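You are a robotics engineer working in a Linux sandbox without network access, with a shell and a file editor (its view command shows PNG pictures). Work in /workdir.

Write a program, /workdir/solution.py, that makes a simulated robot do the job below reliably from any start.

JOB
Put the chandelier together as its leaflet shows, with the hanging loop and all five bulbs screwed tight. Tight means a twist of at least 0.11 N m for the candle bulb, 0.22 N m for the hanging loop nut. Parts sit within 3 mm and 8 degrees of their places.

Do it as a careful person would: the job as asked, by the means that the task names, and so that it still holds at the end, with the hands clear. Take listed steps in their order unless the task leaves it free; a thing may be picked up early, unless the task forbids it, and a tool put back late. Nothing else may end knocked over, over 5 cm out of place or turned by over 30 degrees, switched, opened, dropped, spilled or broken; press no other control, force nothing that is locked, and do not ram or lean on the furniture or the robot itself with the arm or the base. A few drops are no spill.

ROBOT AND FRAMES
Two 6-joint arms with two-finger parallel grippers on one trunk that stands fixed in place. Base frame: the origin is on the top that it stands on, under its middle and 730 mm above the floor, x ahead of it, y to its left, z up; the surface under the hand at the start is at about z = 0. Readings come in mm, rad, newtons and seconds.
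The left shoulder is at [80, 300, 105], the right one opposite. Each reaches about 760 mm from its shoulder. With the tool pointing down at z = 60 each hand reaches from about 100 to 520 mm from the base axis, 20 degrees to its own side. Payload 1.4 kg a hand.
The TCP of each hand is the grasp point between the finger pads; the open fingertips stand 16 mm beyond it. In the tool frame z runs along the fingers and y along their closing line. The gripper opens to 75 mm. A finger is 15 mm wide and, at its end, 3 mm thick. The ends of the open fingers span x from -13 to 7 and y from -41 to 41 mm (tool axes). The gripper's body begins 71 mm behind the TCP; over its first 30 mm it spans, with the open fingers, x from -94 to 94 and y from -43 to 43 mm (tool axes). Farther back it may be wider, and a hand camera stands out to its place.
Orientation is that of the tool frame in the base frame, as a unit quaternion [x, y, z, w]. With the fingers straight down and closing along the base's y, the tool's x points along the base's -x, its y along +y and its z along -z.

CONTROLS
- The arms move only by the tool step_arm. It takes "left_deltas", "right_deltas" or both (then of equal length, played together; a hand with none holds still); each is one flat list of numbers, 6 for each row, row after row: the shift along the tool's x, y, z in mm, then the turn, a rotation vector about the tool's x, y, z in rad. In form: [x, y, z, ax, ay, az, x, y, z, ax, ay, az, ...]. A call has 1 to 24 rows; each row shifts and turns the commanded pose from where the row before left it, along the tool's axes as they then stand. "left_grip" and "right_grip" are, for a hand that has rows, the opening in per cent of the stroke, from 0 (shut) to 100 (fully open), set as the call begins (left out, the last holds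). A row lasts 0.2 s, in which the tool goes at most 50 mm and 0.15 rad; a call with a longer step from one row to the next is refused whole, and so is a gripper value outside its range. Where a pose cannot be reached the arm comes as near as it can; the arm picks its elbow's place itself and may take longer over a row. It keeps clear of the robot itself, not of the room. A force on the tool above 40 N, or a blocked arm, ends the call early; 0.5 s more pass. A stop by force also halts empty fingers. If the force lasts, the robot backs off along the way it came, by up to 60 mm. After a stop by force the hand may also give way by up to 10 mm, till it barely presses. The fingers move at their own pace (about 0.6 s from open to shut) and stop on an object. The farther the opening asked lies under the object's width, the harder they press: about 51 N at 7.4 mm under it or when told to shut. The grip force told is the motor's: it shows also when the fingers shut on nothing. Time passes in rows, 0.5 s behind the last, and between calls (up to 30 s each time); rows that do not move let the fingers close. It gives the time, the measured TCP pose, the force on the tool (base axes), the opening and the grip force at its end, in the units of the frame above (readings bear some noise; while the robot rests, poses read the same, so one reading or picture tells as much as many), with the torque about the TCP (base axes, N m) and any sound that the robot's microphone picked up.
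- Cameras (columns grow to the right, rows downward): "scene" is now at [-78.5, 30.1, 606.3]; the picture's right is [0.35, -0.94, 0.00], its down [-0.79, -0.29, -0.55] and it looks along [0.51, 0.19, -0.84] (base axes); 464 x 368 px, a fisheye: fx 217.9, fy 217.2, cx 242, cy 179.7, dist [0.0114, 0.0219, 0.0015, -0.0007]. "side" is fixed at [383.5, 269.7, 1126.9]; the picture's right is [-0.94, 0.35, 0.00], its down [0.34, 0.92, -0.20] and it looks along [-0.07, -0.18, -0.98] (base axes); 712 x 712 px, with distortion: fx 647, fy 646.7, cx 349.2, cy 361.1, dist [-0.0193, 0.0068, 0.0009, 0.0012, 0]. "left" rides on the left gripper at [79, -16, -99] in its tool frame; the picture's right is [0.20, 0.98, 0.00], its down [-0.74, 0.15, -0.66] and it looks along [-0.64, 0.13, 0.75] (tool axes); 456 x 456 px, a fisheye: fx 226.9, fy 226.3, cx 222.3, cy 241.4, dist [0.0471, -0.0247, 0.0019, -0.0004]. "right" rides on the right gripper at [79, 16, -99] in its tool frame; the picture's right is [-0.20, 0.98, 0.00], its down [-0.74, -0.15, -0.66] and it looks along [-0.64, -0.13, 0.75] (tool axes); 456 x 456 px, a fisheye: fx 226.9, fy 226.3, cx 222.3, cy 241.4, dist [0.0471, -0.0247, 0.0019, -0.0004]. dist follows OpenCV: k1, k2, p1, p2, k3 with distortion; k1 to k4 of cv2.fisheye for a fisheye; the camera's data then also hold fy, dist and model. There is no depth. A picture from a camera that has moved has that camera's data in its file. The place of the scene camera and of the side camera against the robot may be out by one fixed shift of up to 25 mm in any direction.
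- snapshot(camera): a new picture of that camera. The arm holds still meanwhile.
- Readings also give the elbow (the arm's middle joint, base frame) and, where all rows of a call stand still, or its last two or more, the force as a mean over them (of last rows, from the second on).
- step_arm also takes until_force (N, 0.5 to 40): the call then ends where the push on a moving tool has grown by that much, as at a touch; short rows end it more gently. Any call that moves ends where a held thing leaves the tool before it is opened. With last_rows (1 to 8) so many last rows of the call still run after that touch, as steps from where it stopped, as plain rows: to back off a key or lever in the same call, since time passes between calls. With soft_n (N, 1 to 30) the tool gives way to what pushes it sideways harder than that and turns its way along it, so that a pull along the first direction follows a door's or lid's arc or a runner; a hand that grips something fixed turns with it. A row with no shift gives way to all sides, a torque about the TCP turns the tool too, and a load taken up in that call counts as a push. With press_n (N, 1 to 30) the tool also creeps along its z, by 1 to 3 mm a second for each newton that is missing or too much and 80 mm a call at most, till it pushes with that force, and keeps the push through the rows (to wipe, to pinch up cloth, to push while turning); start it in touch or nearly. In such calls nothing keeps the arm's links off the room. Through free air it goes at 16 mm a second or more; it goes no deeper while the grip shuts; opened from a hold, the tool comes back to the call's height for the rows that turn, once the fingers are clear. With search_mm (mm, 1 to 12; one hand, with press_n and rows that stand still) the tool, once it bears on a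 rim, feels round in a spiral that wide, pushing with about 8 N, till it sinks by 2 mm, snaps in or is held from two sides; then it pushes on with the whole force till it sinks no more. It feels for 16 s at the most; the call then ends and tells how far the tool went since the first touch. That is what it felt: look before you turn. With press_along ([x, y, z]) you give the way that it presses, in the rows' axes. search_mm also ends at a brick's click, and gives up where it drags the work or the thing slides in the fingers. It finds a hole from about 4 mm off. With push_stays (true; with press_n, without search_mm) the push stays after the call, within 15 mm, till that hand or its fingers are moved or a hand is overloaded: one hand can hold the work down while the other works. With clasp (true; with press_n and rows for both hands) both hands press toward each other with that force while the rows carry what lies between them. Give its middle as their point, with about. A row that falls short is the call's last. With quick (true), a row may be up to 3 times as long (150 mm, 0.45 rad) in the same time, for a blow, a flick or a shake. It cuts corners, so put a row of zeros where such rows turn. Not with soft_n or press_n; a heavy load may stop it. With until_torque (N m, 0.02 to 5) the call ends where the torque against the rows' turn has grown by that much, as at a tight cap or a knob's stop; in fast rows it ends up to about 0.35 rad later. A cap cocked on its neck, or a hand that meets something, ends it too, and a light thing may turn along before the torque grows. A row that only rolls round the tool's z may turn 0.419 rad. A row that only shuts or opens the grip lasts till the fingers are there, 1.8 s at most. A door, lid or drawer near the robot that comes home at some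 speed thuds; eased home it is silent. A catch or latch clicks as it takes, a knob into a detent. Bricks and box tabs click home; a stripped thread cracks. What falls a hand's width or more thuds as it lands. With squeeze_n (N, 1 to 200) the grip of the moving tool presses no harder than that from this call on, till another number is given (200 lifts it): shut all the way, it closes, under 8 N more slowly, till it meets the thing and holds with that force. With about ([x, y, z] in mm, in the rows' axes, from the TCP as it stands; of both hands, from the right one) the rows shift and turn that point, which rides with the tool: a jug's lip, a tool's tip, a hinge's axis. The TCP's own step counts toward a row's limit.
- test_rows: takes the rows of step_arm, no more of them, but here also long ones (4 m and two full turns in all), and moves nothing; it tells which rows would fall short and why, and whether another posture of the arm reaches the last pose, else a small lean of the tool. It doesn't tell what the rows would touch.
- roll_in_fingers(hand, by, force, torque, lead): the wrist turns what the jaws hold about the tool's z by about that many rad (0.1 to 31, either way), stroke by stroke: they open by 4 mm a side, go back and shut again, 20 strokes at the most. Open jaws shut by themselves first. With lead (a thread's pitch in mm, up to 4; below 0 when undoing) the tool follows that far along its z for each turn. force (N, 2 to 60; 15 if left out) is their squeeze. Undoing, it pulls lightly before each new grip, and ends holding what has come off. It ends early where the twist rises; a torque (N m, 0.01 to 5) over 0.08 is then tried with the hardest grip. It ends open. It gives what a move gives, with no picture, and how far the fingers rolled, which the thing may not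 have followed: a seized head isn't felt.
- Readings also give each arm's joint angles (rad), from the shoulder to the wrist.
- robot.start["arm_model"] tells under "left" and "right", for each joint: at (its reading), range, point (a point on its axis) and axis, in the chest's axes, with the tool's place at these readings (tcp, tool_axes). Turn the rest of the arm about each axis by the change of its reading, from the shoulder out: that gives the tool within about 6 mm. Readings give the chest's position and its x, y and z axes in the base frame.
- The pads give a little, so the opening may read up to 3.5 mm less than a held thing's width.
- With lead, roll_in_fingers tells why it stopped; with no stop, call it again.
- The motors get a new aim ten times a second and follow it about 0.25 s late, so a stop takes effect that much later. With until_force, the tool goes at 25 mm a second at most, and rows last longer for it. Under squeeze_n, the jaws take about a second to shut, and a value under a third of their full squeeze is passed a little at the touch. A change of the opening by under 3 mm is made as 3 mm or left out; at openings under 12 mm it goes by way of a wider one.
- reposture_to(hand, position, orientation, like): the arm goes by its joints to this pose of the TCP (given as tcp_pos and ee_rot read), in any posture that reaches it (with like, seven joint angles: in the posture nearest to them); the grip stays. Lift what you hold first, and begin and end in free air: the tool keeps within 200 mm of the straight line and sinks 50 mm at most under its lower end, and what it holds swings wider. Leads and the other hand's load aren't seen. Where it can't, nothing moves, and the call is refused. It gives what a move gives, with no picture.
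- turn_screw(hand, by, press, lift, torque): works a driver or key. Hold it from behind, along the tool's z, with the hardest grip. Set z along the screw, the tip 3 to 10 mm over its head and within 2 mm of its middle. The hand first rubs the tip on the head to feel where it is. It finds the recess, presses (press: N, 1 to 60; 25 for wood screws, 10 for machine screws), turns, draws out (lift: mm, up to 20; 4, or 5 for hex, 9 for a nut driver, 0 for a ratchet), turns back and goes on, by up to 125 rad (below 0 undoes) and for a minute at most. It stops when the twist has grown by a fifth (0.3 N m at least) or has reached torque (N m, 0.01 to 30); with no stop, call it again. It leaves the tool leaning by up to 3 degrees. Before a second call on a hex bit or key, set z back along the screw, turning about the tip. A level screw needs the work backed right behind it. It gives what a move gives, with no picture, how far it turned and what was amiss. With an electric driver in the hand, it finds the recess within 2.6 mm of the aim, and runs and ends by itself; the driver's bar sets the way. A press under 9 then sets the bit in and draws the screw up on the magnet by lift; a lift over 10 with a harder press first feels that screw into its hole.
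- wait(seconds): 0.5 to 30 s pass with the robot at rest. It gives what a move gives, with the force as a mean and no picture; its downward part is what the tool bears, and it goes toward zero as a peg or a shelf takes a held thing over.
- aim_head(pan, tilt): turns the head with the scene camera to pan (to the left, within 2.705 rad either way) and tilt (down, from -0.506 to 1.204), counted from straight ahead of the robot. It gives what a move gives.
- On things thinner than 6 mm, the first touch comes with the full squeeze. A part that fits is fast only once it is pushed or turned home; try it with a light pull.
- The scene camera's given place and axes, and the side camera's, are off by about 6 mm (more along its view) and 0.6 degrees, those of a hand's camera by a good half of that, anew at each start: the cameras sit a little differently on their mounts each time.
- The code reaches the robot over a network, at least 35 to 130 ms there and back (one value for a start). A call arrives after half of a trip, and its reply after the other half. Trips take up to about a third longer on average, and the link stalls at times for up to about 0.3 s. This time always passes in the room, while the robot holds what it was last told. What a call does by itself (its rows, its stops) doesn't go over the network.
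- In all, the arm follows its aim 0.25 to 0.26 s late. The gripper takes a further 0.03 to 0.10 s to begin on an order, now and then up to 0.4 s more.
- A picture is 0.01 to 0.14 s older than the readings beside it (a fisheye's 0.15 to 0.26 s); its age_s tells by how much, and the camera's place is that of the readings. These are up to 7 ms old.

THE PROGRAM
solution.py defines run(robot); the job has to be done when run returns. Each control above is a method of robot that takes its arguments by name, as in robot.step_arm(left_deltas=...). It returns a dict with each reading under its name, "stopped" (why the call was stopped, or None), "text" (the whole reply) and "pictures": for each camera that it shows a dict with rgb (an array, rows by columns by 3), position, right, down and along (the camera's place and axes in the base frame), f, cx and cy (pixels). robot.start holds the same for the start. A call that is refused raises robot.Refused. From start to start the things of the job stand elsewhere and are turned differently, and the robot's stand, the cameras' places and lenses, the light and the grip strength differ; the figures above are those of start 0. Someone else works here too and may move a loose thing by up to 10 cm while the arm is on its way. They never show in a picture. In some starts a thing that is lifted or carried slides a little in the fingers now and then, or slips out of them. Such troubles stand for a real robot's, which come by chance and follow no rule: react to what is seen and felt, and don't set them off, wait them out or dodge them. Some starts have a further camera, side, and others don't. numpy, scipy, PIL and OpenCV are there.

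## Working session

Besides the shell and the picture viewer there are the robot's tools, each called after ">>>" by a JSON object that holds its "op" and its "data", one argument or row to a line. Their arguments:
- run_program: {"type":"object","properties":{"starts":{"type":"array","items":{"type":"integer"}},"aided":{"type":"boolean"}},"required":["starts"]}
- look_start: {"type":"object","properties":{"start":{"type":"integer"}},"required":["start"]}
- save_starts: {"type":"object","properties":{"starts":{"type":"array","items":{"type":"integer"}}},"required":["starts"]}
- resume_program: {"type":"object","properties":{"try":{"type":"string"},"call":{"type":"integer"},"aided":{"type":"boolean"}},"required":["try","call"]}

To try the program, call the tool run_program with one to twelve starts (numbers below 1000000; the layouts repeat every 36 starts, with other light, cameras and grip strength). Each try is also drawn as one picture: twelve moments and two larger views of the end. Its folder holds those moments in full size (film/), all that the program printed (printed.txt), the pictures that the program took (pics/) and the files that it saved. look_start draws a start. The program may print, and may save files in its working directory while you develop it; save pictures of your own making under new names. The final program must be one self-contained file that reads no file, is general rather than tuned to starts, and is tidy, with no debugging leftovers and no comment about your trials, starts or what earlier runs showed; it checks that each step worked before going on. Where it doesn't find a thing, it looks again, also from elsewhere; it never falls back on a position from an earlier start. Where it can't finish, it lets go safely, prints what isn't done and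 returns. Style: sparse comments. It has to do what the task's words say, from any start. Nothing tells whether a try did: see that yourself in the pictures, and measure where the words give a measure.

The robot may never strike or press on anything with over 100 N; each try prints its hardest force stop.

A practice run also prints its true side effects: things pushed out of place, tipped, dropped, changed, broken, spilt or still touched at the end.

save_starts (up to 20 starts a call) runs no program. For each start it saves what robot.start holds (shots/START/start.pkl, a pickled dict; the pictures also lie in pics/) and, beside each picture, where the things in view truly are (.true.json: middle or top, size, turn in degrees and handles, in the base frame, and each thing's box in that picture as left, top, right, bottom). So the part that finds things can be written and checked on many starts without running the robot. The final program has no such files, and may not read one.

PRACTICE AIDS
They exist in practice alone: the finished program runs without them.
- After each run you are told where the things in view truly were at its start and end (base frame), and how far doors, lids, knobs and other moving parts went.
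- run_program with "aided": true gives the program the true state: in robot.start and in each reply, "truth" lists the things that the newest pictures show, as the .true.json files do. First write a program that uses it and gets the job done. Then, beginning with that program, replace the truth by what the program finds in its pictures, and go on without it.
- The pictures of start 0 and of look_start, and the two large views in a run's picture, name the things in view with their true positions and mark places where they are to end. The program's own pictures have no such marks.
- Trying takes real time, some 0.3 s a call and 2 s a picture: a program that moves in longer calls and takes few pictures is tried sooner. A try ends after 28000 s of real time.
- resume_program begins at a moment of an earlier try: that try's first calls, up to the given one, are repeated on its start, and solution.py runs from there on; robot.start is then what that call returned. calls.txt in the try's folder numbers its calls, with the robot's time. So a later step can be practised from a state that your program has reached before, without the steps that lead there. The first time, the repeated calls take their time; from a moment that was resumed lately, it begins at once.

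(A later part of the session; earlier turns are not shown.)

```bash
cd /workdir && cat src/g_arm.py src/h_plan.py src/i_job.py
```

```text
# ---------------------------------------------------------------- moving an arm

BAND = np.array([9, 16, 16, 21, 19, 13]) / 1000
JITTER = np.array([0.9, 2, 2.2, 2, 1.7, 1.8]) / 1000
SUBSETS = np.array(list(itertools.product([0, 1], repeat=6)))
STROKE = 75.0
AMPLE = 30.0


class Stuck(Exception):
    """A step didn't work out."""


def gaps(centres, radii, things):
    """For each row of balls, the least room to the table and the things, up to AMPLE."""
    room = np.minimum(centres[..., 2] - radii + 2, AMPLE)
    low, high = centres.min(1) - radii.max(), centres.max(1) + radii.max()
    for thing in things:
        centre, reach = thing.centre, thing.shape.radius + thing.margin + AMPLE
        rows = np.flatnonzero(norm(np.clip(centre, low, high) - centre, axis=1) < reach)
        i, j = np.nonzero(((centres[rows] - centre) ** 2).sum(-1) < (reach + radii) ** 2)
        if len(i):
            i = rows[i]
            room[i, j] = np.minimum(room[i, j], thing.distance(centres[i, j]) - radii[j] - thing.margin)
    return room.min(1)


def placed(poses, balls):
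    return balls[:, :3] @ np.swapaxes(poses[:, :3, :3], 1, 2) + poses[:, None, :3, 3]


def between(waypoints, step=0.03):
    """Postures close together along straight joint moves."""
    waypoints = np.array(waypoints)
    k, t = spread(abs(np.diff(waypoints, axis=0)).max(1), step)
    return np.vstack([waypoints[k] + t[:, None] * (waypoints[k + 1] - waypoints[k]), waypoints[-1]])


class Arm(ArmModel):
    """An arm that is led by its joints, each of which trails its aim by a dead band."""

    def __init__(self, robot, side):
        super().__init__(side, EYE)
        self.robot, self.reply = robot, robot.start
        self.aim, self.band = self.told_joints(), BAND.copy()
        self.read(robot.start)
        tool = shift(robot.start[side + "_tcp_pos"])
        tool[:3, :3] = Rotation.from_quat(robot.start[side + "_ee_rot"]).as_matrix()
        self.told_mount = inverse(tool) @ View(robot.start["pictures"][side]).told
        self.woods, self.grip = [], STROKE

    def told_joints(self):
        q = np.array(self.reply[self.side + "_joint angles"])[[0, 1, 3, 4, 5, 6]] - np.r_[0, 0, 1, 1, 1, 0] * np.pi / 2
        return q * ([-1, 1, 1, 1, 1, 1] if self.side == "left" else [1, 1, 1, 1, -1, -1])

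    def read(self, reply):
        self.reply = reply
        self.q, self.opening = self.told_joints(), reply[self.side + "_gripper_width"]
        self.strain = np.clip((self.aim - self.q) / 0.012, -1, 1)

    def snap(self):
        view = View(self.robot.snapshot(camera=self.side)["pictures"][self.side])
        self.q = solve_joints(self.side, view.told @ inverse(self.told_mount))[0]
        view.side, view.state = self.side, (self.q, self.strain, self.opening)
        return view

    def clearance(self, qs, things, opening=None, cargo=()):
        """The room in each posture. Cargo is points that ride on the tool."""
        qs = np.reshape(qs, (-1, 6))
        hand = hand_balls(self.side, self.opening if opening is None else opening)
        hand = np.vstack([hand, np.insert(np.reshape(cargo, (-1, 3)), 3, 0, axis=1)])
        out = [np.zeros(0)]
        for first in range(0, len(qs), 500):
            poses = self.base @ np.array(link_poses(self.side, qs[first:first + 500]))
            groups = [(poses[6], hand)] + [(poses[k], np.array(b, float)) for k, b in LINK_BALLS.items()]
            centres = np.concatenate([placed(*g) for g in groups], 1)
            room = gaps(centres, np.concatenate([b[:, 3] for _, b in groups]), things)
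            own = UPPER_ARM.distance(placed(inverse(poses[1]) @ poses[6], hand[::-3])) - hand[::-3, 3]
            out.append(np.minimum(room, own.min(1) - 15))
        return np.concatenate(out)

    def play(self, aims, **options):
        """Runs rows through these aims. Tells whether they ran to their end."""
        for first in range(0, len(aims), 24):
            poses = forward(self.side, [self.aim, *aims[first:first + 24]])
            rows = [untwist(T) for T in inverse(poses[:-1]) @ poses[1:]]
            reply = self.robot.step_arm(**{self.side + "_deltas": np.concatenate(rows).tolist()}, **options)
            self.aim = np.array(aims[first:first + 24][-1])
            self.read(reply)
            if reply["stopped"] or abs(self.aim - self.q).max() > 0.15:
                self.resync()
                return False
        return True

    def resync(self):
        """Sets the aim to where the arm is."""
        self.aim = self.q.copy()
        T = forward(self.side, self.aim)
        try:
            self.read(self.robot.reposture_to(hand=self.side, position=T[:3, 3].tolist(),
                                              orientation=Rotation.from_matrix(T[:3, :3]).as_quat().tolist()))
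        except self.robot.Refused:
            pass

    def move(self, postures, speed=40.0, free=True, **options):
        """Goes through true postures at speed mm a row. In free air it learns the dead bands."""
        aims, last = [self.aim], self.posture
        for goal in postures:
            way = np.sign(goal - last) * (abs(goal - last) > 1e-6)
            aim = goal - self.deviation(goal, way) + way * self.band
            aims.append(np.where(way, np.clip(aim, LOW - 0.025, HIGH + 0.025), aims[-1]))
            far, last = abs(goal - last) > 0.01, goal
        fine = np.vstack([self.aim, between(aims, 0.01)])
        poses = forward(self.side, fine)
        shifts = norm(np.diff(poses[:, :3, 3], axis=0), axis=1)
        turns = norm(np.diff(poses[:, :3, :3], axis=0), axis=(1, 2)) / np.sqrt(2)
        time = np.r_[0, np.cumsum(np.maximum(shifts / speed, turns / min(0.135, speed / 100)) + 1e-9)]
        pace = np.ones(int(np.ceil(time[-1])))
        if len(pace) > 2:
            pace = np.r_[0.3, 0.7, pace[2:], 0.7, 0.3]
        ticks = np.cumsum(pace) / pace.sum() * time[-1]
        rows = np.stack([np.interp(ticks, time, joint) for joint in fine.T], 1)
        done = self.play([*rows, rows[-1]], **options)
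        if done and free:
            surplus = np.clip(self.aim - self.q - way * self.band, -0.04, 0.04) * abs(way)
            surplus = np.where(far | (surplus * way > 0.006), surplus, 0)
            self.aim = self.aim - 0.45 * surplus
            self.band = np.clip(self.band + 0.12 * surplus * way, 0.4 * BAND, 2 * BAND)
        return done

    def line(self, goal):
        """Postures that take the tool straight to the goal pose."""
        start = self.tool
        way = offset(start, goal)
        count = int(max(norm(way[:3]) / 15, norm(way[3:]) / 0.1)) + 1
        qs, room = self.joints(np.array([nudged(start, way * (k + 1) / count) for k in range(count)]))
        if room.min() < -0.03:
            raise Stuck("out of reach")
        return qs

    def adjust(self, point, error, tolerance, free=True):
        """Shifts and turns a point of the tool by error, with as few joints as will do."""
        J = about(self.tool[:3, 3], point) @ jacobian(self.side, self.posture) / np.array(tolerance)[:, None]
        wish = error / tolerance
        A = J * SUBSETS[:, None]
        steps = np.linalg.solve(np.swapaxes(A, 1, 2) @ A + 100 * np.eye(6), (wish @ A)[..., None])[..., 0]
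        cost = ((steps @ J.T - wish) ** 2).sum(1) + SUBSETS @ ((J * JITTER) ** 2).sum(0)
        step = steps[cost.argmin()]
        if step.any():
            self.move([self.posture + step], 12, free)
        return step.any()

    def set_grip(self, opening, squeeze=200):
        self.grip = opening
        self.play([self.aim], squeeze_n=squeeze, **{self.side + "_grip": 100 * opening / STROKE})

    def route(self, goal, things, cargo=(), opening=None):
        """Waypoints to a posture that keep clear of things, or None."""
        start = self.posture
        ends = self.clearance([start, goal], things, opening, cargo)

        def is_clear(waypoints, berth):
            for step in (0.25, 0.025):
                qs = between(waypoints, step)
                away = np.stack([abs(qs - start).max(1), abs(qs - goal).max(1)], 1)
                if (self.clearance(qs, things, opening, cargo) < np.minimum((ends - 2 + 60 * away).min(1), berth)).any():
                    return False
            return True

        def lifted(q, count):
            T = forward(self.side, q)
            ups = [nudged(T, np.r_[RANDOM.normal(0, 50, 2), RANDOM.uniform(20, 260), RANDOM.normal(0, 0.35, 3)])
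                   for _ in range(count)]
            qs, room = solve_joints(self.side, np.array(ups), self.errors[ZERO])
            qs = qs[room > 0.03]
            return list(qs[self.clearance(qs, things, opening, cargo) > 12])

        def length(waypoints):
            return abs(np.diff(waypoints, axis=0) * [1.5, 1.5, 1.2, 1, 0.8, 0.7]).max(1).sum()

        for berth, count in ((20, 40), (12, 120), (6, 300)):
            if is_clear([start, goal], berth):
                return [goal]
            first, last = lifted(start, count), lifted(goal, count)
            vias = first + last + lifted((start + goal) / 2, count)
            for via in sorted(vias, key=lambda v: length([start, v, goal]))[:count // 2]:
                if is_clear([start, via, goal], berth):
                    return [via, goal]
            first = [v for v in first[:count // 4] if is_clear([start, v], berth)]
            last = [v for v in last[:count // 4] if is_clear([v, goal], berth)]
            for a, b in sorted(itertools.product(first, last), key=lambda p: length([start, *p, goal]))[:count // 2]:
                if is_clear([a, b], berth):
                    return [a, b, goal]
        return None


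# ---------------------------------------------------------------- choosing grips

# Per kind: the heights at which the pads may close on it, its width there, and the squeeze.
HOLDS = {"foot": ([7], 54, 18), "vase": ([15], 43.8, 15), "ball": ([17], 38.4, 15), "neck": ([6.5], 32, 15),
         "loop": ([RING_HEIGHT], 37.2, 20), "cup": ([9.5], 52, 10), "sleeve": ([12, 28, 44], 25, 9),
         "bulb": ([43], 35, 18)}
PADS = [((-4, 0, 2), 0), ((-1.5, 0, 8), 0.3), ((2, 0, 12.5), 0.9)]
TILTS = np.radians(np.arange(-120, 121, 7.5))
HEADING_STEP = np.pi / 18
HEADINGS = turn(2, np.arange(36) * HEADING_STEP)
SCREWED = ("loop", "bulb")


class Grips:
    """The ways to hold a kind of part, as tool poses in the part's frame before it is turned about its axis."""

    def __init__(self, kind):
        heights, self.width, self.squeeze = HOLDS[kind]
        ways = list(itertools.product(heights, PADS, TILTS))
        self.poses = np.array([tool_pose((0, 0, h), 0, tilt) @ shift(-np.array(pad)) for h, (pad, _), tilt in ways])
        self.costs = np.array([cost for _, (_, cost), _ in ways])
        self.openings = [min(self.width + extra, STROKE) for extra in (16, 8)]
        self.sides = np.arange(36) % 18 == 9 if kind == "loop" else np.ones(36, bool)


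GRIPS = {kind: Grips(kind) for kind in SHAPES}


def effort(arm, tools, things, opening, wanted=True):
    """The cost of each tool pose: infinite if out of reach or blocked, nought if there is room to spare."""
    qs, room = arm.joints(tools)
    ok = (room > 0.04) & (tools[..., 2, 3] > 5) & wanted
    cost = np.full(room.shape, np.inf)
    gap = arm.clearance(qs[ok], things, opening)
    cramped = np.maximum(7 - gap, 0) ** 2 / 8
    cost[ok] = np.where(gap > 0.8, cramped + np.maximum(0.22 - room[ok], 0) ** 2 * 100, np.inf)
    return cost


def flips(part):
    """The poses that a part may be taken to have."""
    if part.kind not in ("sleeve", "ball"):
        return [part.pose]
    middle = shift(part.shape.centre)
    return [part.pose, part.pose @ middle @ FLIP @ inverse(middle)]


class Seat:
    """Where a part goes: its pose when home, and how far above that it first meets the frame."""

    def __init__(self, kind, frame, x, y, z, mouth):
        self.kind, self.frame, self.local, self.depth = kind, frame, shift(x, y, z), mouth - z

    def pose(self, height=0.0):
        return self.frame.pose @ self.local @ shift(0, 0, height)

    @property
    def mouth(self):
        return self.pose(self.depth)


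HOVER = 9.0


def swing_counts(free):
    """For each heading, how many steps the tool can turn clockwise from it."""
    count, run = np.zeros(free.shape, int), free
    for k in range(1, 22):
        run = run & np.roll(free, k, -1)
        count += run
    return count


def seat_efforts(arm, seat, holds, things):
    """For each hold and heading: the cost of putting the part on, and the height at which to let go."""
    opening = GRIPS[seat.kind].openings[-1]
    turned = HEADINGS @ holds[:, None]
    cost = effort(arm, seat.pose(seat.depth + HOVER) @ turned, things, opening)
    if seat.kind in SCREWED:
        lower = effort(arm, seat.pose(seat.depth - 3) @ turned, things, opening, cost < np.inf)
        swing = swing_counts(lower < 4)
        short = np.where(swing >= 3, np.maximum(10 - swing, 0) ** 2 / 10, np.inf)
        return np.maximum(cost, lower) + short, np.full(cost.shape, seat.depth - 3)
    best, release = np.full(cost.shape, np.inf), np.zeros(cost.shape)
    for height in np.linspace(seat.depth - 12, 0, int(seat.depth / 12) + 1):
        cost = np.maximum(cost, effort(arm, seat.pose(height) @ turned, things, opening, cost < best))
        total = cost + (height / 25) ** 2
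        release[total < best] = height
        best = np.minimum(best, total)
    return best, release


def pick_efforts(arm, part, pose, things, wanted):
    """For each grip and side: the cost of taking the part so, and the opening to come with."""
    grips = GRIPS[part.kind]
    tools = pose @ HEADINGS @ grips.poses[:, None]
    wanted = wanted[:, None] & grips.sides
    costs = np.array([effort(arm, tools, things, opening, wanted) for opening in grips.openings])
    return costs.min(0) + grips.costs[:, None], np.array(grips.openings)[costs.argmin(0)]


def way_out(arm, tool, things, opening, cargo=(), lengths=(6, 14, 26, 42)):
    """The direction in which the tool best leaves this pose, and the room on that way."""
    back = -tool[:3, 2]
    ways = np.vstack([UP, unit(UP + back), back, *(unit(HEADINGS[::3, :3, 0] + UP * rise) for rise in (1.7, 0.35))])
    qs, room = arm.joints(shift(ways[:, None] * np.array(lengths)[:, None]) @ tool)
    gap = arm.clearance(qs, things, opening, cargo).reshape(room.shape)
    gap = np.where(room > 0.02, np.minimum(gap, 5), -9).min(1)
    best = (gap - 0.02 * np.arange(len(ways))).argmax()
    return ways[best], gap[best]


class Pick:
    """A way to take a part up."""

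    def __init__(self, cost, arm, part, hold, opening):
        self.cost, self.arm, self.part, self.hold, self.opening = cost, arm, part, hold, opening

    @property
    def tool(self):
        return self.part.pose @ self.hold

    def find_ways(self, things):
        """Works out the ways in and out; tells whether there are any."""
        self.way_in, room_in = way_out(self.arm, self.tool, things, self.opening)
        cargo = apply(inverse(self.hold), SKINS[self.part.kind])
        others = [t for t in things if t is not self.part]
        self.way_up, room_up = way_out(self.arm, self.tool, others, GRIPS[self.part.kind].width, cargo)
        return room_in > 0.3 and room_up > -1


def best_pick(arm, part, things, onward):
    """The cheapest pick, given the onward cost of each grip; None if there is none."""
    options = []
    for pose in flips(part):
        cost, opening = pick_efforts(arm, part, pose, things, onward < np.inf)
        cost += onward[:, None]
        for g, side in zip(*np.unravel_index(np.argsort(cost, None)[:12], cost.shape)):
            if cost[g, side] < np.inf:
                hold = inverse(part.pose) @ pose @ HEADINGS[side] @ GRIPS[part.kind].poses[g]
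                options.append(Pick(cost[g, side], arm, part, hold, opening[g, side]))
    return next((p for p in sorted(options, key=lambda p: p.cost) if p.find_ways(things)), None)


# ---------------------------------------------------------------- the job

# Survey poses: reach from the shoulder, bearing toward the middle, height, tilt, roll and turn of the lean.
HIGH_VIEWS = [(230, 45, 290, 42, 0, 0), (330, 15, 300, 50, 0, 30), (330, 15, 300, 50, 75, 0), (260, 70, 290, 45, -57, -25)]
LOW_VIEWS = [(200, 60, 175, 12, 0, 0), (200, 20, 170, 5, 0, 0), (200, -20, 170, 5, 0, 0), (200, -55, 170, 5, 0, 0),
             (350, -20, 180, 18, 0, 0), (350, 10, 200, 25, 0, 0), (400, -10, 200, 30, 86, 0), (280, 10, 200, 20, -86, 0)]
PARKED = (220, -15, 280, 42, 0, 0)


def survey_pose(side, reach, bearing, height, tilt, roll, lean):
    bearing, roll, lean = -SIDES[side] * np.radians([bearing, roll, lean])
    point = shoulder(side) * [1, 1, 0] + [reach * np.cos(bearing), reach * np.sin(bearing), height]
    return tool_pose(point, bearing + lean, np.radians(tilt), roll)


class Bench:
    """What the robot knows of the work top, and how it looks and gets about there."""

    def __init__(self, robot):
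        self.arms = {side: Arm(robot, side) for side in SIDES}
        self.est = Estimate(self.arms)
        self.frame, self.board = self.est.frame, self.est.board
        self.loose, self.furniture = [], []
        self.robot_things = [Thing(MAST, EYE, margin=8)] + [
            Thing(STAND, shift(shoulder(side) * [1, 1, 0]), margin=3) for side in SIDES]

    def other(self, arm):
        return self.arms["left" if arm.side == "right" else "right"]

    def things(self, arm=None, without=None):
        """All that an arm has to keep clear of."""
        out = self.robot_things + self.furniture + self.loose + list(self.est.mounted)
        if self.frame in self.est.landmarks:
            out.append(self.frame)
        if self.board in self.est.landmarks:
            out += [Thing(shape, self.board.pose @ T, margin=0.0 if k else -1.5) for k, (shape, T, _) in enumerate(BOARD.members)]
        if arm:
            out += self.other(arm).body(margin=22)
        return [t for t in out if t is not without]

    def cargo(self, arm):
        part = self.est.part
        return apply(inverse(arm.tool) @ part.pose, SKINS[part.kind][::2]) if self.est.holder == arm.side else ()

    def go(self, arm, tool, opening=None):
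        """Takes the tool to a pose round all that is in the way."""
        goal, room = arm.joints(tool)
        if room < 0:
            raise Stuck("out of reach")
        route = arm.route(goal, self.things(arm), self.cargo(arm), opening)
        if route is None and self.park(self.other(arm)):
            route = arm.route(goal, self.things(arm), self.cargo(arm), opening)
        if route is None:
            raise Stuck("no free way")
        options = {} if opening is None else {arm.side + "_grip": 100 * opening / STROKE}
        if not arm.move(route, 30 if self.est.holder == arm.side else 42, **options):
            raise Stuck("the arm was stopped")
        self.est.set()

    def park(self, arm):
        """Tells whether the arm moved."""
        goal = arm.joints(survey_pose(arm.side, *PARKED))[0]
        route = abs(goal - arm.posture).max() > 0.15 and arm.route(goal, self.things(arm), self.cargo(arm))
        return bool(route) and arm.move(route)

    def snap(self, arm):
        view = arm.snap()
        view.other_arm = self.other(arm).body()
        self.est.travel(arm.side)
        self.est.pose_view(view)
        if len(arm.woods) < 12 and (wood := view.wood_colour()) is not None:
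            arm.woods.append(wood)
        view.wood = np.median(arm.woods, 0) if arm.woods else USUAL_WOOD
        return view

    def track(self, view, fingers=False):
        """Takes in a picture. Tells whether it shows the followed part where it was thought to be."""
        est, others = self.est, self.loose + self.furniture

        def lacks(fit, shape, least, points):
            share, count = fit.support(shape)
            return share < least and count > points

        fit = est.trial(view, others, fingers)
        if lacks(fit, FRAME, 0.42, 100) or lacks(fit, BOARD, 0.2, 150):
            before = est.x.copy(), est.cov.copy()
            for remedy in range(3):
                est.doubt(self.frame, 10 * (remedy == 1))
                if remedy == 2:
                    self.seek_frame(view)
                again = est.trial(view, others, fingers, 4 if remedy == 0 else 1)
                note("retry", remedy, fit.support(FRAME), again.support(FRAME), fit.support(BOARD), again.support(BOARD))
                if again.support(FRAME)[0] > 0.45 or again.support()[0] > fit.support()[0] + 0.15:
                    fit = again
                    break
            else:
                est.cov = before[1]
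                est.set(before[0])
                est.pose_view(view)
                return False
        seen = est.part is not None and not lacks(fit, est.part.shape, 0.3, -1)
        if est.part and lacks(fit, est.part.shape, 0.3, 25):
            before = est.cov.copy()
            est.doubt_part(5, 0.25)
            again = est.trial(view, others, fingers)
            note("retry part", fit.support(est.part.shape), again.support(est.part.shape))
            seen = not lacks(again, est.part.shape, 0.33, 25)
            if not seen:
                est.cov = before
                return False
            fit = again
        est.accept(view, fit)
        record(self, view, fit)
        return seen

    def look(self, arm):
        return self.track(self.snap(arm))

    def seek_frame(self, view):
        plan = Plan([view], np.array([18.0, 45, 75, 110, 140]))
        spots = plan_points(0)
        allowed = (spots[..., 0] > 170) & (spots[..., 0] < 620) & (abs(spots[..., 1]) < 380)
        place = plan.best_place(FRAME, [BRONZE, BLACK], BOARD_TOP, np.arange(18) * np.pi / 45, allowed, (8, 20))
        if self.frame in self.est.landmarks:
            known = self.est.x[Estimate.PLACES["frame"]][2]
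            place[2] = known + wrap((place[2] - known) * 5) / 5
        self.est.put(self.frame, place, 20)

    def survey_views(self, poses):
        for arm in self.arms.values():
            for pose in poses:
                tool = survey_pose(arm.side, *pose)
                q, room = arm.joints(tool)
                if room > 0.01 and arm.clearance(q, self.things(arm), STROKE)[0] > 20:
                    self.go(arm, tool, STROKE)
                    yield self.snap(arm)
            self.park(arm)

    def recall(self, views):
        """Goes through earlier pictures again."""
        now = {side: (arm.q, arm.strain, arm.opening) for side, arm in self.arms.items()}
        for view in views:
            arm = self.arms[view.side]
            arm.q, arm.strain, arm.opening = view.state
            view.wood = np.median(arm.woods, 0)
            self.est.travel(view.side)
            self.track(view, True)
        for side, arm in self.arms.items():
            arm.q, arm.strain, arm.opening = now[side]
            self.est.travel(side)

    def survey(self):
        """Calibrates the arms on the frame and the board, and finds the parts."""
        for arm in self.arms.values():
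            raised = arm.joints(shift(0, 0, 25) @ arm.tool)[0]
            arm.move([raised, arm.joints(survey_pose(arm.side, *PARKED))[0]])
        views = []
        for view in itertools.chain(self.survey_views(HIGH_VIEWS), self.survey_views(LOW_VIEWS)):
            if not views:
                self.seek_frame(view)
            self.track(view, True)
            views.append(view)
        self.furniture = [find_leaflet(views, [self.frame])]
        self.furniture[0].margin = 10
        plan = Plan(views, np.array([24.0]), [self.frame])
        near = norm(plan_points(0) - self.frame.pose[:3, 3], axis=-1) < 200
        self.est.put(self.board, plan.best_place(BOARD, [PINE], BOARD_TOP, np.linspace(-0.3, 0.3, 31), near), 4)
        self.recall(views)
        self.loose = find_parts(views, self.board, COUNTS, [self.frame, *self.furniture])
        return views
```

```bash
cd /workdir && cat dev/mk.sh dev/hooks.py dev/r_survey.py dev/sol.py dev/fake.py dev/t24.py dev/t18.py dev/data.py dev/truth.py
```

```text
#!/bin/sh
# dev build: source + hooks + the given run() file
cd /workdir && cat src/*.py dev/hooks.py "$1" > solution.py && python3 -m py_compile solution.py && rm -rf __pycache__
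# development hooks: appended after the source
import pickle,io,time,os,sys
np.set_printoptions(precision=2,suppress=True,linewidth=170)
LOG=dict(calls=0,views=0,clock=0,t0=time.process_time())
def note(*a):
    def f(x):
        if isinstance(x,(float,np.floating)): return '%.2f'%x
        if isinstance(x,tuple): return '('+' '.join(map(f,x))+')'
        return str(x)
    print(f"[{LOG['calls']} {LOG['clock']:.0f}s]",*map(f,a),flush=True)
def _static():
    out={}
    def add(name,s):
        out[name]=s
        if isinstance(s,Group):
            for i,(m,_,_) in enumerate(s.members): add(f'{name}.{i}',m)
    for k,v in list(globals().items()):
        if isinstance(v,(Lathe,Tube,Block,Group)) and k.isupper(): add(k,v)
    for k,v in SHAPES.items(): add('S'+k,v)
    for k,v in FINGERS.items(): add(f'F{k}',v)
    return out
STATIC=_static(); IDS={id(v):k for k,v in STATIC.items()}
class _P(pickle.Pickler):
    def persistent_id(s,o):
        if isinstance(o,Proxy): return 'robot'
        if isinstance(o,type) and globals().get(o.__name__) is o and o.__module__==Thing.__module__: return 'C:'+o.__name__
        return IDS.get(id(o))
def dump(o,path):
    with open(path,'wb') as f: _P(f).dump(o)
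def undump(path,robot=None):
    class U(pickle.Unpickler):
        def persistent_load(s,k): return robot if k=='robot' else globals()[k[2:]] if k.startswith('C:') else STATIC[k]
    with open(path,'rb') as f: return U(f).load()
def slim(view):
    v=View.__new__(View); v.__dict__={k:x for k,x in view.__dict__.items() if k!='chances'}; return v
def record(bench,view,fit):
    if not LOG.get('save'): return
    est=bench.est; LOG['views']+=1; n=LOG['calls']
    v=slim(view); v.rgb=cv2.imencode('.png',view.rgb)[1]
    sup={k:fit.support(s) for k,s in (('frame',FRAME),('board',BOARD),('part',est.part.shape if est.part else HUB))}
    with open('views.pkl','ab') as f: _P(f).dump(dict(n=n,view=v,part=est.part,frame=est.frame,mounted=list(est.mounted),loose=bench.loose,sup=sup,x=est.x))
class Proxy:
    def __init__(s,robot): s._r=robot; s.start=robot.start; s.Refused=robot.Refused
    def __getattr__(s,name):
        f=getattr(s._r,name)
        def call(**k):
            r=f(**k); LOG['calls']+=1; LOG['clock']=r.get('clock',LOG['clock'])
            if r.get('stopped'): note('STOPPED',name,r['stopped'])
            if 'ound' in r.get('text','') and 'sound' in r['text'].lower(): note('SOUND',r.get('sound'),[l for l in r['text'].splitlines() if 'sound' in l.lower()])
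            return r
        return call
def checkpoint(job,label=''):
    for a in job.arms.values(): a.reply={k:v for k,v in a.reply.items() if k!='pictures'}
    dump(job,f"ck_{LOG['calls']}.pkl"); note('checkpoint',label,'cpu %.0f'%(time.process_time()-LOG['t0']))
def resume(robot,run,call):
    LOG['calls']=call; return undump(f'/workdir/runs/{run}/ck_{call}.pkl',robot)
def run(robot):
    robot=Proxy(robot); LOG['save']=True
    b=Bench(robot); b.survey()
    note({k:n for k in COUNTS if (n:=sum(p.kind==k for p in b.loose))!=COUNTS[k]},b.est.x[72:78])
    checkpoint(b)
import glob,pickle,sys,time
sys.path.insert(0,'/workdir/dev')
_src=''.join(open(f).read() for f in sorted(glob.glob('/workdir/src/*.py')))+'\n'+open('/workdir/dev/hooks.py').read()
open('/workdir/dev/_all.py','w').write(_src)
exec(compile(_src,'/workdir/dev/_all.py','exec'))
from util import montage,bright,rundir,log
np.set_printoptions(precision=2,suppress=True,linewidth=170)
def draw(view,things,centre=None,half=None,size=450,others=(),gamma=.7,flip=True,spacing=3.0,colours=None):
    if centre is None: c=np.array([228.,228]); half=228
    else:
        c=view.project(np.asarray(centre,float)); half=half/norm(centre-view.eye)*227
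    s=size/(2*half); sg=-1 if flip else 1
    M=np.array([[sg*s,0,size/2-sg*s*c[0]],[0,sg*s,size/2-sg*s*c[1]]])
    im=bright(cv2.warpAffine(view.rgb,M,(size,size),flags=cv2.INTER_CUBIC),gamma)
    for k,t in enumerate(things):
        p,n,cr,f=outline_in(view,t,others,spacing)
        for u,x in zip(view.project(p)@M[:,:2].T+M[:,2],cr):
            cv2.circle(im,tuple(np.rint(u*8).astype(int)),8 if size>1.5*2*half else 4,(colours[k] if colours else (0,255,255) if x else (255,0,0)),-1,cv2.LINE_AA,3)
    return im
def records(run,start=None):
    out=[]
    with open(rundir(run,start)+'/views.pkl','rb') as f:
        class U(pickle.Unpickler):
            def persistent_load(s,k): return globals()[k[2:]] if k.startswith('C:') else STATIC[k]
        while True:
            try: out.append(U(f).load())
            except EOFError: return out
def opened(r):
    v=r['view']
    if v.rgb.ndim<3: v.rgb=cv2.imdecode(v.rgb,1)
    return v
# replays nothing: a kinematic stand-in to shake out errors before a real try
from sol import *
import kin
class Fake:
    class Refused(Exception): pass
    def __init__(s,start):
        s.start=pickle.load(open(f'/workdir/shots/{start}/start.pkl','rb')); s.T={c:forward(c,kin.joints(c,s.start)) for c in SIDES}; s.w={c:75. for c in SIDES}; s.t=0
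    def reply(s):
        r=dict(stopped=None,clock=s.t,text='')
        for c in SIDES:
            q=solve_joints(c,s.T[c])[0]*([-1,1,1,1,1,1] if c=='left' else [1,1,1,1,-1,-1])+np.r_[0,0,1,1,1,0]*np.pi/2
            r[c+'_joint angles']=np.insert(q,2,0); r[c+'_gripper_width']=s.w[c]
        return r
    def step_arm(s,**k):
        for c in SIDES:
            rows=np.reshape(k.get(c+'_deltas',[]),(-1,6)); assert len(rows)<=24
            for r in rows:
                assert norm(r[:3])<=50 and norm(r[3:])<=.15,r
                s.T[c]=s.T[c]@twist(r); s.t+=.2
        s.t+=.6; return s.reply()
if __name__=='__main__':
    f=Fake(0); b=Bench(f); b.snap=lambda arm:arm.side
    for arm in b.arms.values(): arm.move([arm.joints(shift(0,0,25)@arm.tool)[0],arm.joints(survey_pose(arm.side,*PARKED))[0]])
    t=time.time(); print(list(b.survey_views(HIGH_VIEWS))); b.est.put(b.frame,[385,90,0],1); print(list(b.survey_views(LOW_VIEWS)),f.t,time.time()-t)
from t23 import *
def report(start,parts):
    for t in TR.things(start%36):
        k=NAMES.get(t['name'])
        if k is None: continue
        c=[p for p in parts if p.kind==k]
        if not c: print('   MISSING',k); continue
        p=min(c,key=lambda p:norm(p.centre-t['centre'])); e=p.centre-t['centre']; tl=np.degrees(np.arccos(p.axis[2]))
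        if norm(e)>5 or min(abs(tl-t['tilt']),abs(180-tl-t['tilt']) if k in('ball','sleeve') else 99)>3: print('   off',k,e.round(1),t['centre'],round(tl),t['tilt'])
    print('  counts',{k:n for k in COUNTS if (n:=sum(p.kind==k for p in parts))!=COUNTS[k]})
if __name__=='__main__':
  ims=[]
  for start in map(int,sys.argv[1:]):
    V,fr,bd=calibrated(start); t=time.time(); V=[v for i,v in enumerate(V) if i%15 in (0,2,4,5,6,7,10,11,13)]
    lf=find_leaflet(V,[fr]); print('leaflet',lf.pose[:3,3],lf.pose[1,0])
    parts=find_parts(V,bd,COUNTS,[fr,bd,lf]); print(start,time.time()-t); report(start,parts)
    ims+=[draw(V[i],parts+[lf],size=330,others=parts) for i in (3,9,12)]
  montage(ims,6,'a')
from data import *
import truth as TR
# board pose from the cups, frame place on the board
loc=np.array(sorted([(35,290),(35,375),(120,205),(120,290),(120,375)]),float)
def board_truth(n):
    C=np.array([t['centre'][:2] for t in TR.things(n%36) if t['name']=='brass drip cup']); best=None
    for yaw in np.radians(np.arange(-30,30,.05)):
        R=turn(2,yaw)[:2,:2]; P=loc@R.T; o=C.mean(0)-P.mean(0); e=norm(P[:,None]+o-C,axis=2).min(1).sum()
        if best is None or e<best[0]: best=(e,np.r_[o,yaw],len(C))
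    return best
if __name__=='__main__':
  for n in range(36):
    e,b,k=board_truth(n); f=frame_truth(n); print(n,k,round(e,1),b[:2].round(),np.degrees(b[2]).round(1),(turn(2,-b[2])[:2,:2]@(f[:2]-b[:2])).round(),np.degrees(wrap((f[2]-b[2])*5)/5).round())
from sol import *
import kin,json,truth as TR
def frame_truth(n):
    t=[t for t in TR.things(n%36) if t['name']=='chandelier frame'][0]
    yaw=np.radians(t['yaw']+90); return np.r_[np.array(t['centre'][:2])-11.65*np.array([np.cos(yaw),np.sin(yaw)]),yaw]
def views_of(run,start):
    L=pickle.load(open(rundir(run,start)+'/log.pkl','rb')); st=pickle.load(open(f'/workdir/shots/{start}/start.pkl','rb'))
    models={c:ArmModel(c,inverse(kin.tcp(c,st))@View(st['pictures'][c]).told) for c in SIDES}; out=[]
    for l in L:
        if l['name']=='snapshot' and l['k']['camera'] in SIDES:
            c=l['k']['camera']; v=View(l['r']['pictures'][c]); v.side=c
            v.q=solve_joints(c,v.told@inverse(models[c].told_mount))[0]; v.cmd=l['cmd'][c]; v.strain=np.clip((v.cmd-v.q)/.012,-1,1); v.opening=l['last'][c+'_gripper_width']; out.append(v)
    return models,out
import json,glob,pickle,sys
def things(n):
    out={}
    for f in sorted(glob.glob(f'/workdir/shots/{n}/pics/*.true.json')):
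        for t in json.load(open(f))['things']:
            out[(t['name'],tuple(t['centre']))]=t
    return [out[k] for k in sorted(out)]
if __name__=='__main__':
    for n in map(int,sys.argv[1:]):
        s=pickle.load(open(f'/workdir/shots/{n}/start.pkl','rb'))
        print('==',n,list(s['pictures']),s['head pan, tilt'], s['pictures']['scene']['position'], s['pictures']['scene']['rgb'].shape, s['pictures']['left']['rgb'].shape, s['left_tcp_pos'])
        for t in things(n):
            print('  ',t['name'],t['centre'],t['size'],'yaw',t['yaw'],'tilt',t['tilt'],t['foot_top_z'],{k:v for k,v in t.items() if k not in('name','centre','size','yaw','tilt','foot_top_z','box')})
```

>>> {"op": "run_program", "data": {
  "starts": [0,1]
}}

```text
start 0: the program ran to its end; ended at 88 s after 50 calls; force stops 0; side effects: none; picture: runs/011_start0/film.png
truly, at the start (base frame, mm): chandelier frame middle [397.0, 90.0, 115.0], turned -90.0 degrees; brass drip cup middle [485.0, 465.0, 27.0], turned -90.0 degrees; candle sleeve middle [201.0, 173.0, 40.0], turned 144.0 degrees; brass drip cup middle [485.0, 380.0, 27.0], turned -90.0 degrees; candle sleeve middle [227.0, 80.0, 40.0], turned -51.0 degrees; brass drip cup middle [485.0, 295.0, 27.0], turned -90.0 degrees; candle sleeve middle [196.0, 335.0, 40.0], turned 12.0 degrees; brass drip cup middle [400.0, 465.0, 27.0], turned -90.0 degrees; candle sleeve middle [310.0, 383.0, 40.0], turned -50.0 degrees; brass drip cup middle [400.0, 380.0, 27.0], turned -90.0 degrees; candle sleeve middle [274.0, 260.0, 40.0], turned -63.0 degrees; brass column foot middle [164.0, -73.0, 8.0], turned -172.0 degrees; wooden column vase middle [376.0, -356.0, 25.0], turned 25.0 degrees; green column ball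 middle [523.0, -361.0, 17.0], turned 171.0 degrees; brass column neck middle [233.0, -347.0, 8.0], turned 150.0 degrees; candle bulb middle [162.0, -235.0, 17.0], turned 127.0 degrees
truly, at the end (base frame, mm): chandelier frame middle [397.0, 90.0, 115.0], turned -90.0 degrees; brass drip cup middle [485.0, 465.0, 27.0], turned -90.0 degrees; candle sleeve middle [201.0, 173.0, 40.0], turned 144.0 degrees; brass drip cup middle [485.0, 380.0, 27.0], turned -90.0 degrees; candle sleeve middle [227.0, 80.0, 40.0], turned -51.0 degrees; brass drip cup middle [485.0, 295.0, 27.0], turned -90.0 degrees; candle sleeve middle [196.0, 335.0, 40.0], turned 12.0 degrees; brass drip cup middle [400.0, 465.0, 27.0], turned -90.0 degrees; candle sleeve middle [310.0, 383.0, 40.0], turned -50.0 degrees; brass drip cup middle [400.0, 380.0, 27.0], turned -90.0 degrees; candle sleeve middle [274.0, 260.0, 40.0], turned -63.0 degrees; brass column foot middle [164.0, -73.0, 8.0], turned -172.0 degrees; wooden column vase middle [376.0, -356.0, 25.0], turned 25.0 degrees; green column ball middle [523.0, -361.0, 17.0], turned 171.0 degrees; brass column neck middle [233.0, -347.0, 8.0], turned 150.0 degrees; candle bulb middle [162.0, -235.0, 17.0], turned 127.0 degrees
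[50 88s] {} [381.91  93.6    1.26 362.59  93.56   0.01]
[50 88s] checkpoint  cpu 26

start 1: the program ran to its end; ended at 92 s after 49 calls; force stops 0; side effects: none; picture: runs/011_start1/film.png
truly, at the start (base frame, mm): chandelier frame middle [347.0, 140.0, 115.0], turned -90.0 degrees; brass drip cup middle [435.0, 515.0, 27.0], turned -90.0 degrees; candle sleeve middle [463.0, 574.0, 28.0], turned 56.0 degrees; brass drip cup middle [435.0, 430.0, 27.0], turned -90.0 degrees; candle sleeve middle [236.0, 315.0, 40.0], turned 76.0 degrees; brass drip cup middle [435.0, 345.0, 27.0], turned -90.0 degrees; candle sleeve middle [99.0, 461.0, 12.0], turned -86.0 degrees; brass drip cup middle [350.0, 515.0, 27.0], turned -90.0 degrees; candle sleeve middle [375.0, 325.0, 40.0], turned -35.0 degrees; brass drip cup middle [350.0, 430.0, 27.0], turned -90.0 degrees; candle sleeve middle [158.0, 365.0, 40.0], turned -104.0 degrees; brass column foot middle [413.0, -290.0, 17.0], turned 7.0 degrees; wooden column vase middle [92.0, -38.0, 18.0], turned -73.0 degrees; green column ball middle [257.0, -63.0, 29.0], turned -62.0 degrees; brass column neck middle [223.0, -125.0, 20.0], turned -54.0 degrees; candle bulb middle [70.0, -147.0, 17.0], turned -7.0 degrees
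truly, at the end (base frame, mm): chandelier frame middle [347.0, 140.0, 115.0], turned -90.0 degrees; brass drip cup middle [435.0, 515.0, 27.0], turned -90.0 degrees; candle sleeve middle [463.0, 574.0, 28.0], turned 56.0 degrees; brass drip cup middle [435.0, 430.0, 27.0], turned -90.0 degrees; candle sleeve middle [236.0, 315.0, 40.0], turned 76.0 degrees; brass drip cup middle [435.0, 345.0, 27.0], turned -90.0 degrees; candle sleeve middle [99.0, 461.0, 12.0], turned -86.0 degrees; brass drip cup middle [350.0, 515.0, 27.0], turned -90.0 degrees; candle sleeve middle [375.0, 325.0, 40.0], turned -35.0 degrees; brass drip cup middle [350.0, 430.0, 27.0], turned -90.0 degrees; candle sleeve middle [158.0, 365.0, 40.0], turned -104.0 degrees; brass column foot middle [413.0, -290.0, 17.0], turned 7.0 degrees; wooden column vase middle [92.0, -38.0, 18.0], turned -73.0 degrees; green column ball middle [257.0, -63.0, 29.0], turned -62.0 degrees; brass column neck middle [223.0, -125.0, 20.0], turned -54.0 degrees; candle bulb middle [70.0, -147.0, 17.0], turned -7.0 degrees
[20 41s] retry 0 (0.11 445) (0.47 396) (0.00 0) (0.00 0)
[28 52s] retry 0 (0.39 259) (0.47 259) (0.00 0) (0.00 0)
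[31 59s] retry 0 (0.21 707) (0.74 685) (0.00 0) (0.00 0)
[49 92s] retry 0 (0.08 437) (0.73 397) (0.21 406) (0.43 397)
[49 92s] retry 0 (0.40 221) (0.48 219) (0.17 179) (0.19 182)
[49 92s] {'sleeve': 4} [334.36 145.51   0.02 314.77 144.81   0.02]
[49 92s] checkpoint  cpu 28
```

View /workdir/runs/011_start1/film.png

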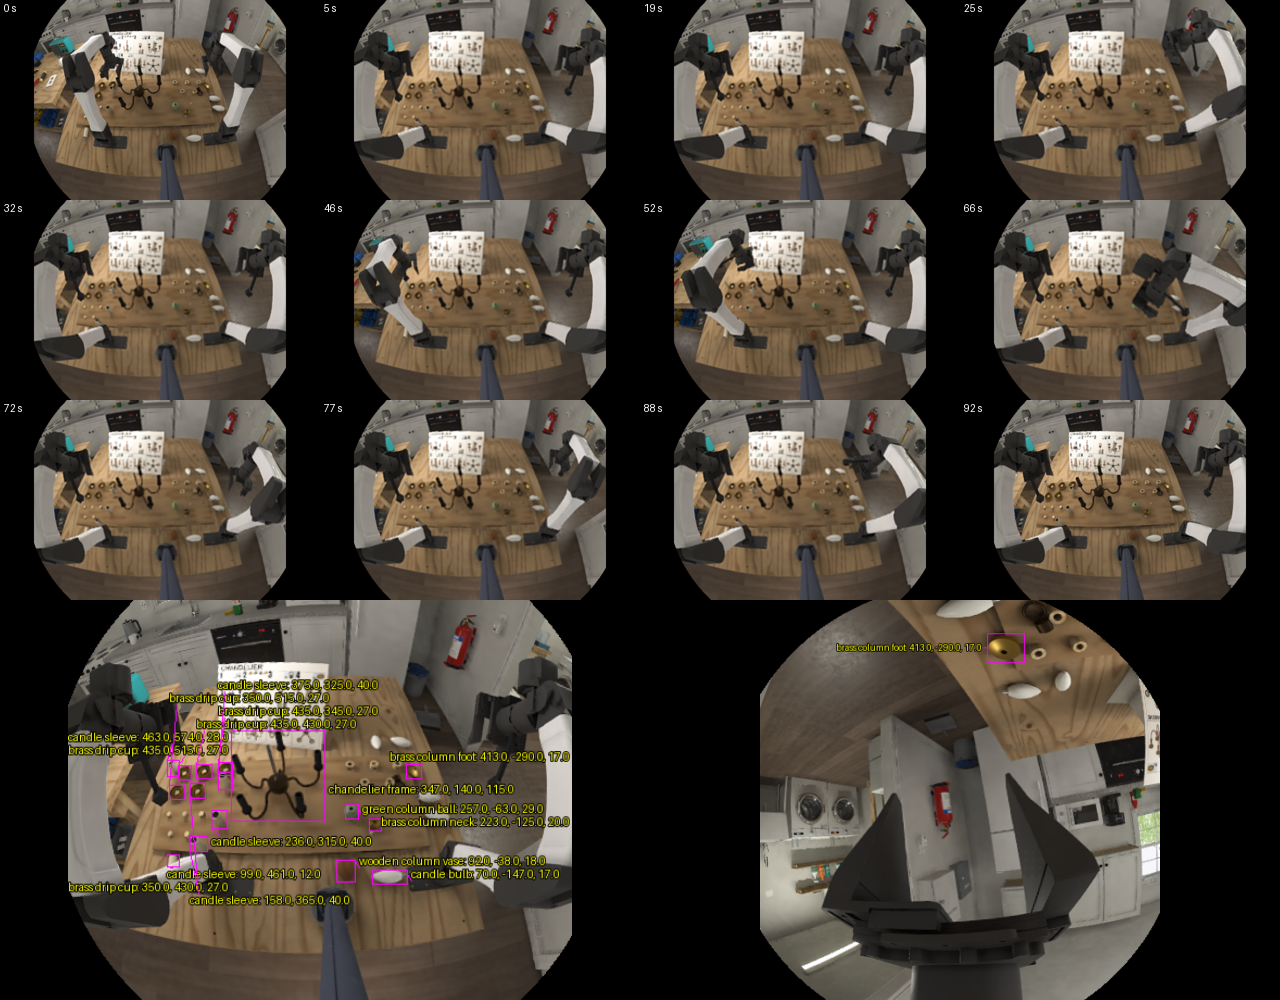

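```bash
cd /workdir && cat dev/util.py | head -60; cat dev/t23.py | head -20; cat runs/011_start1/calls.txt | head -60
```

```text
import sys; sys.path.insert(0,'/workdir/dev')
from kin import *; from cam import *
np.set_printoptions(precision=3,suppress=True,linewidth=170)
import glob
def rundir(n,start=None): return sorted(glob.glob(f'/workdir/runs/{int(n):03d}_start{"*" if start is None else start}'))[0]
def log(n): return pickle.load(open(rundir(n)+'/log.pkl','rb'))
def montage(ims,cols,name,scale=1,labels=None):
    ims=[cv2.resize(np.ascontiguousarray(i),None,fx=scale,fy=scale,interpolation=cv2.INTER_CUBIC if scale>1 else cv2.INTER_AREA) if scale!=1 else np.array(i) for i in ims]
    h=max(i.shape[0] for i in ims); w=max(i.shape[1] for i in ims)
    M=np.zeros((h*((len(ims)+cols-1)//cols),w*cols,3),np.uint8)
    for k,i in enumerate(ims):
        if labels is not None: cv2.putText(i,str(labels[k]),(3,16),0,.55,(255,255,0),1,cv2.LINE_AA)
        M[k//cols*h:k//cols*h+i.shape[0],k%cols*w:k%cols*w+i.shape[1]]=i
    cv2.imwrite(f'/workdir/view/{name}.png',M[...,::-1])
def rays(c,uv):
    uv=np.asarray(uv,float); a=(uv[...,0]-c['cx'])/c['f']; b=(uv[...,1]-c['cy'])/c['fy']
    td=np.hypot(a,b)+1e-12; t=td.copy(); k=c['dist']
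    for _ in range(6):
        t2=t*t; t=t-(t*(1+t2*(k[0]+t2*(k[1]+t2*(k[2]+t2*k[3]))))-td)/(1+t2*(3*k[0]+t2*(5*k[1]+t2*(7*k[2]+9*t2*k[3]))))
    return np.stack([a/td*np.sin(t),b/td*np.sin(t),np.cos(t)],-1)
def campose(c):
    U,_,V=np.linalg.svd(np.stack([c['right'],c['down'],c['along']],1)); return pose(U@V,c['position'])
def withpose(c,T): return dict(c,position=T[:3,3],right=T[:3,0],down=T[:3,1],along=T[:3,2])
def shots(n):
    out=[]
    for l in log(n):
        if l['name']=='snapshot':
            k=l['k']['camera']; out.append(dict(l['r']['pictures'][k],cam=k,last=l['last'],cmd=l['cmd'],n=l['n']))
    return out
def look(c,p,half=50,n=300,up=(0,0,1)):
    "pinhole view centred on p, spanning +-half mm at p"
    p=np.asarray(p,float); z=p-c['position']; z=z/np.linalg.norm(z); x=np.cross(z,up); x/=np.linalg.norm(x); y=np.cross(z,x)
    g=np.linspace(-half,half,n); uv=project(c,p+g[None,:,None]*x+g[:,None,None]*y).astype(np.float32)
    return cv2.remap(np.ascontiguousarray(c['rgb']),uv[...,0],uv[...,1],cv2.INTER_CUBIC)
def bright(im,g=.6): return (255*(im/255.)**g).astype(np.uint8)
def tri(cs,uvs):
    A=np.zeros((3,3)); b=np.zeros(3)
    for c,uv in zip(cs,uvs):
        d=campose(c)[:3,:3]@rays(c,uv); M=np.eye(3)-np.outer(d,d); A+=M; b+=M@c['position']
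    return np.linalg.solve(A,b)
def plane(c,o,u,v,hu,hv,res=.2,grid=10):
    a=np.arange(hu[0],hu[1],res); b=np.arange(hv[1],hv[0],-res)
    uv=project(c,np.asarray(o,float)+a[None,:,None]*np.asarray(u)+b[:,None,None]*np.asarray(v)).astype(np.float32)
    im=bright(cv2.remap(np.ascontiguousarray(c['rgb']),uv[...,0],uv[...,1],cv2.INTER_CUBIC),.65)
    if grid:
        for x in np.arange(np.ceil(hu[0]/grid)*grid,hu[1],grid):
            for y in np.arange(np.ceil(hv[0]/grid)*grid,hv[1],grid):
                cv2.circle(im,(int(round((x-hu[0])/res)),int(round((hv[1]-y)/res))),2 if x==0 or y==0 else 1,(255,0,0) if x==0 or y==0 else (0,80,255),-1)
    return im
def sideview(c,o,hu,hv,res=.2,grid=10):
    d=np.array(o,float)-c['position']; u=np.cross(d,[0,0,1]); return plane(c,o,u/np.linalg.norm(u),[0,0,1],hu,hv,res,grid)
from t20 import *
print({k:len(v) for k,v in SKINS.items()})
def calibrated(start):
    models,V=views_of(8,start); x,PS=cal[start]; V=V[:30]
    for v,(T,tool) in zip(V,PS): v.pose=T; v.blockers=hand_things(tool,75)
    for c in SIDES:
        w=np.median([w for w in (v.wood_colour() for v in V if v.side==c) if w is not None],0)
        for v in V:
            if v.side==c: v.wood=w
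    return V,Thing(FRAME,shift(*x[72:74],12)@turn(2,x[74])),Thing(BOARD,shift(*x[75:77],12)@turn(2,x[77]))
if __name__=='__main__':
  ims=[]
  for start in map(int,sys.argv[1:]):
    V,fr,bd=calibrated(start); t=time.time()
    plan=Plan(V,LEVELS,[fr]); print(time.time()-t)
    col={BRASS:(255,220,0),CREAM:(255,130,200),GLASS:(255,255,255),WALNUT:(255,40,0),GREEN:(0,255,0),PINE:(0,200,200),BRONZE:(60,60,255)}
    im=sum(plan.slices([f])[1:3].mean(0)[...,None]*np.array(c) for f,c in col.items()); print(time.time()-t)
    ims.append(np.clip(im*1.2,0,255).astype(np.uint8)[::-1,::-1])
  montage(ims,2,'a',2)
1 2.6 s step_arm
2 5.2 s step_arm
3 8.3 s step_arm
4 8.4 s snapshot
5 11.9 s step_arm
6 12.0 s snapshot
7 15.1 s step_arm
8 15.1 s snapshot
9 19.1 s step_arm
10 22.1 s step_arm
11 22.2 s snapshot
12 24.8 s step_arm
13 24.9 s snapshot
14 27.8 s step_arm
15 27.9 s snapshot
16 32.2 s step_arm
17 35.8 s step_arm
18 35.9 s snapshot
19 40.7 s step_arm
20 40.8 s snapshot
21 43.4 s step_arm
22 43.5 s snapshot
23 46.0 s step_arm
24 46.1 s snapshot
25 48.4 s step_arm
26 48.5 s snapshot
27 51.8 s step_arm
28 51.9 s snapshot
29 57.9 s step_arm
30 58.6 s step_arm
31 58.7 s snapshot
32 62.6 s step_arm
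33 66.0 s step_arm
34 66.1 s snapshot
35 68.9 s step_arm
36 69.0 s snapshot
37 71.7 s step_arm
38 71.8 s snapshot
39 74.1 s step_arm
40 74.2 s snapshot
41 76.7 s step_arm
42 76.8 s snapshot
43 79.1 s step_arm
44 79.2 s snapshot
45 82.6 s step_arm
46 82.7 s snapshot
47 88.3 s step_arm
48 88.4 s snapshot
49 91.7 s step_arm
```

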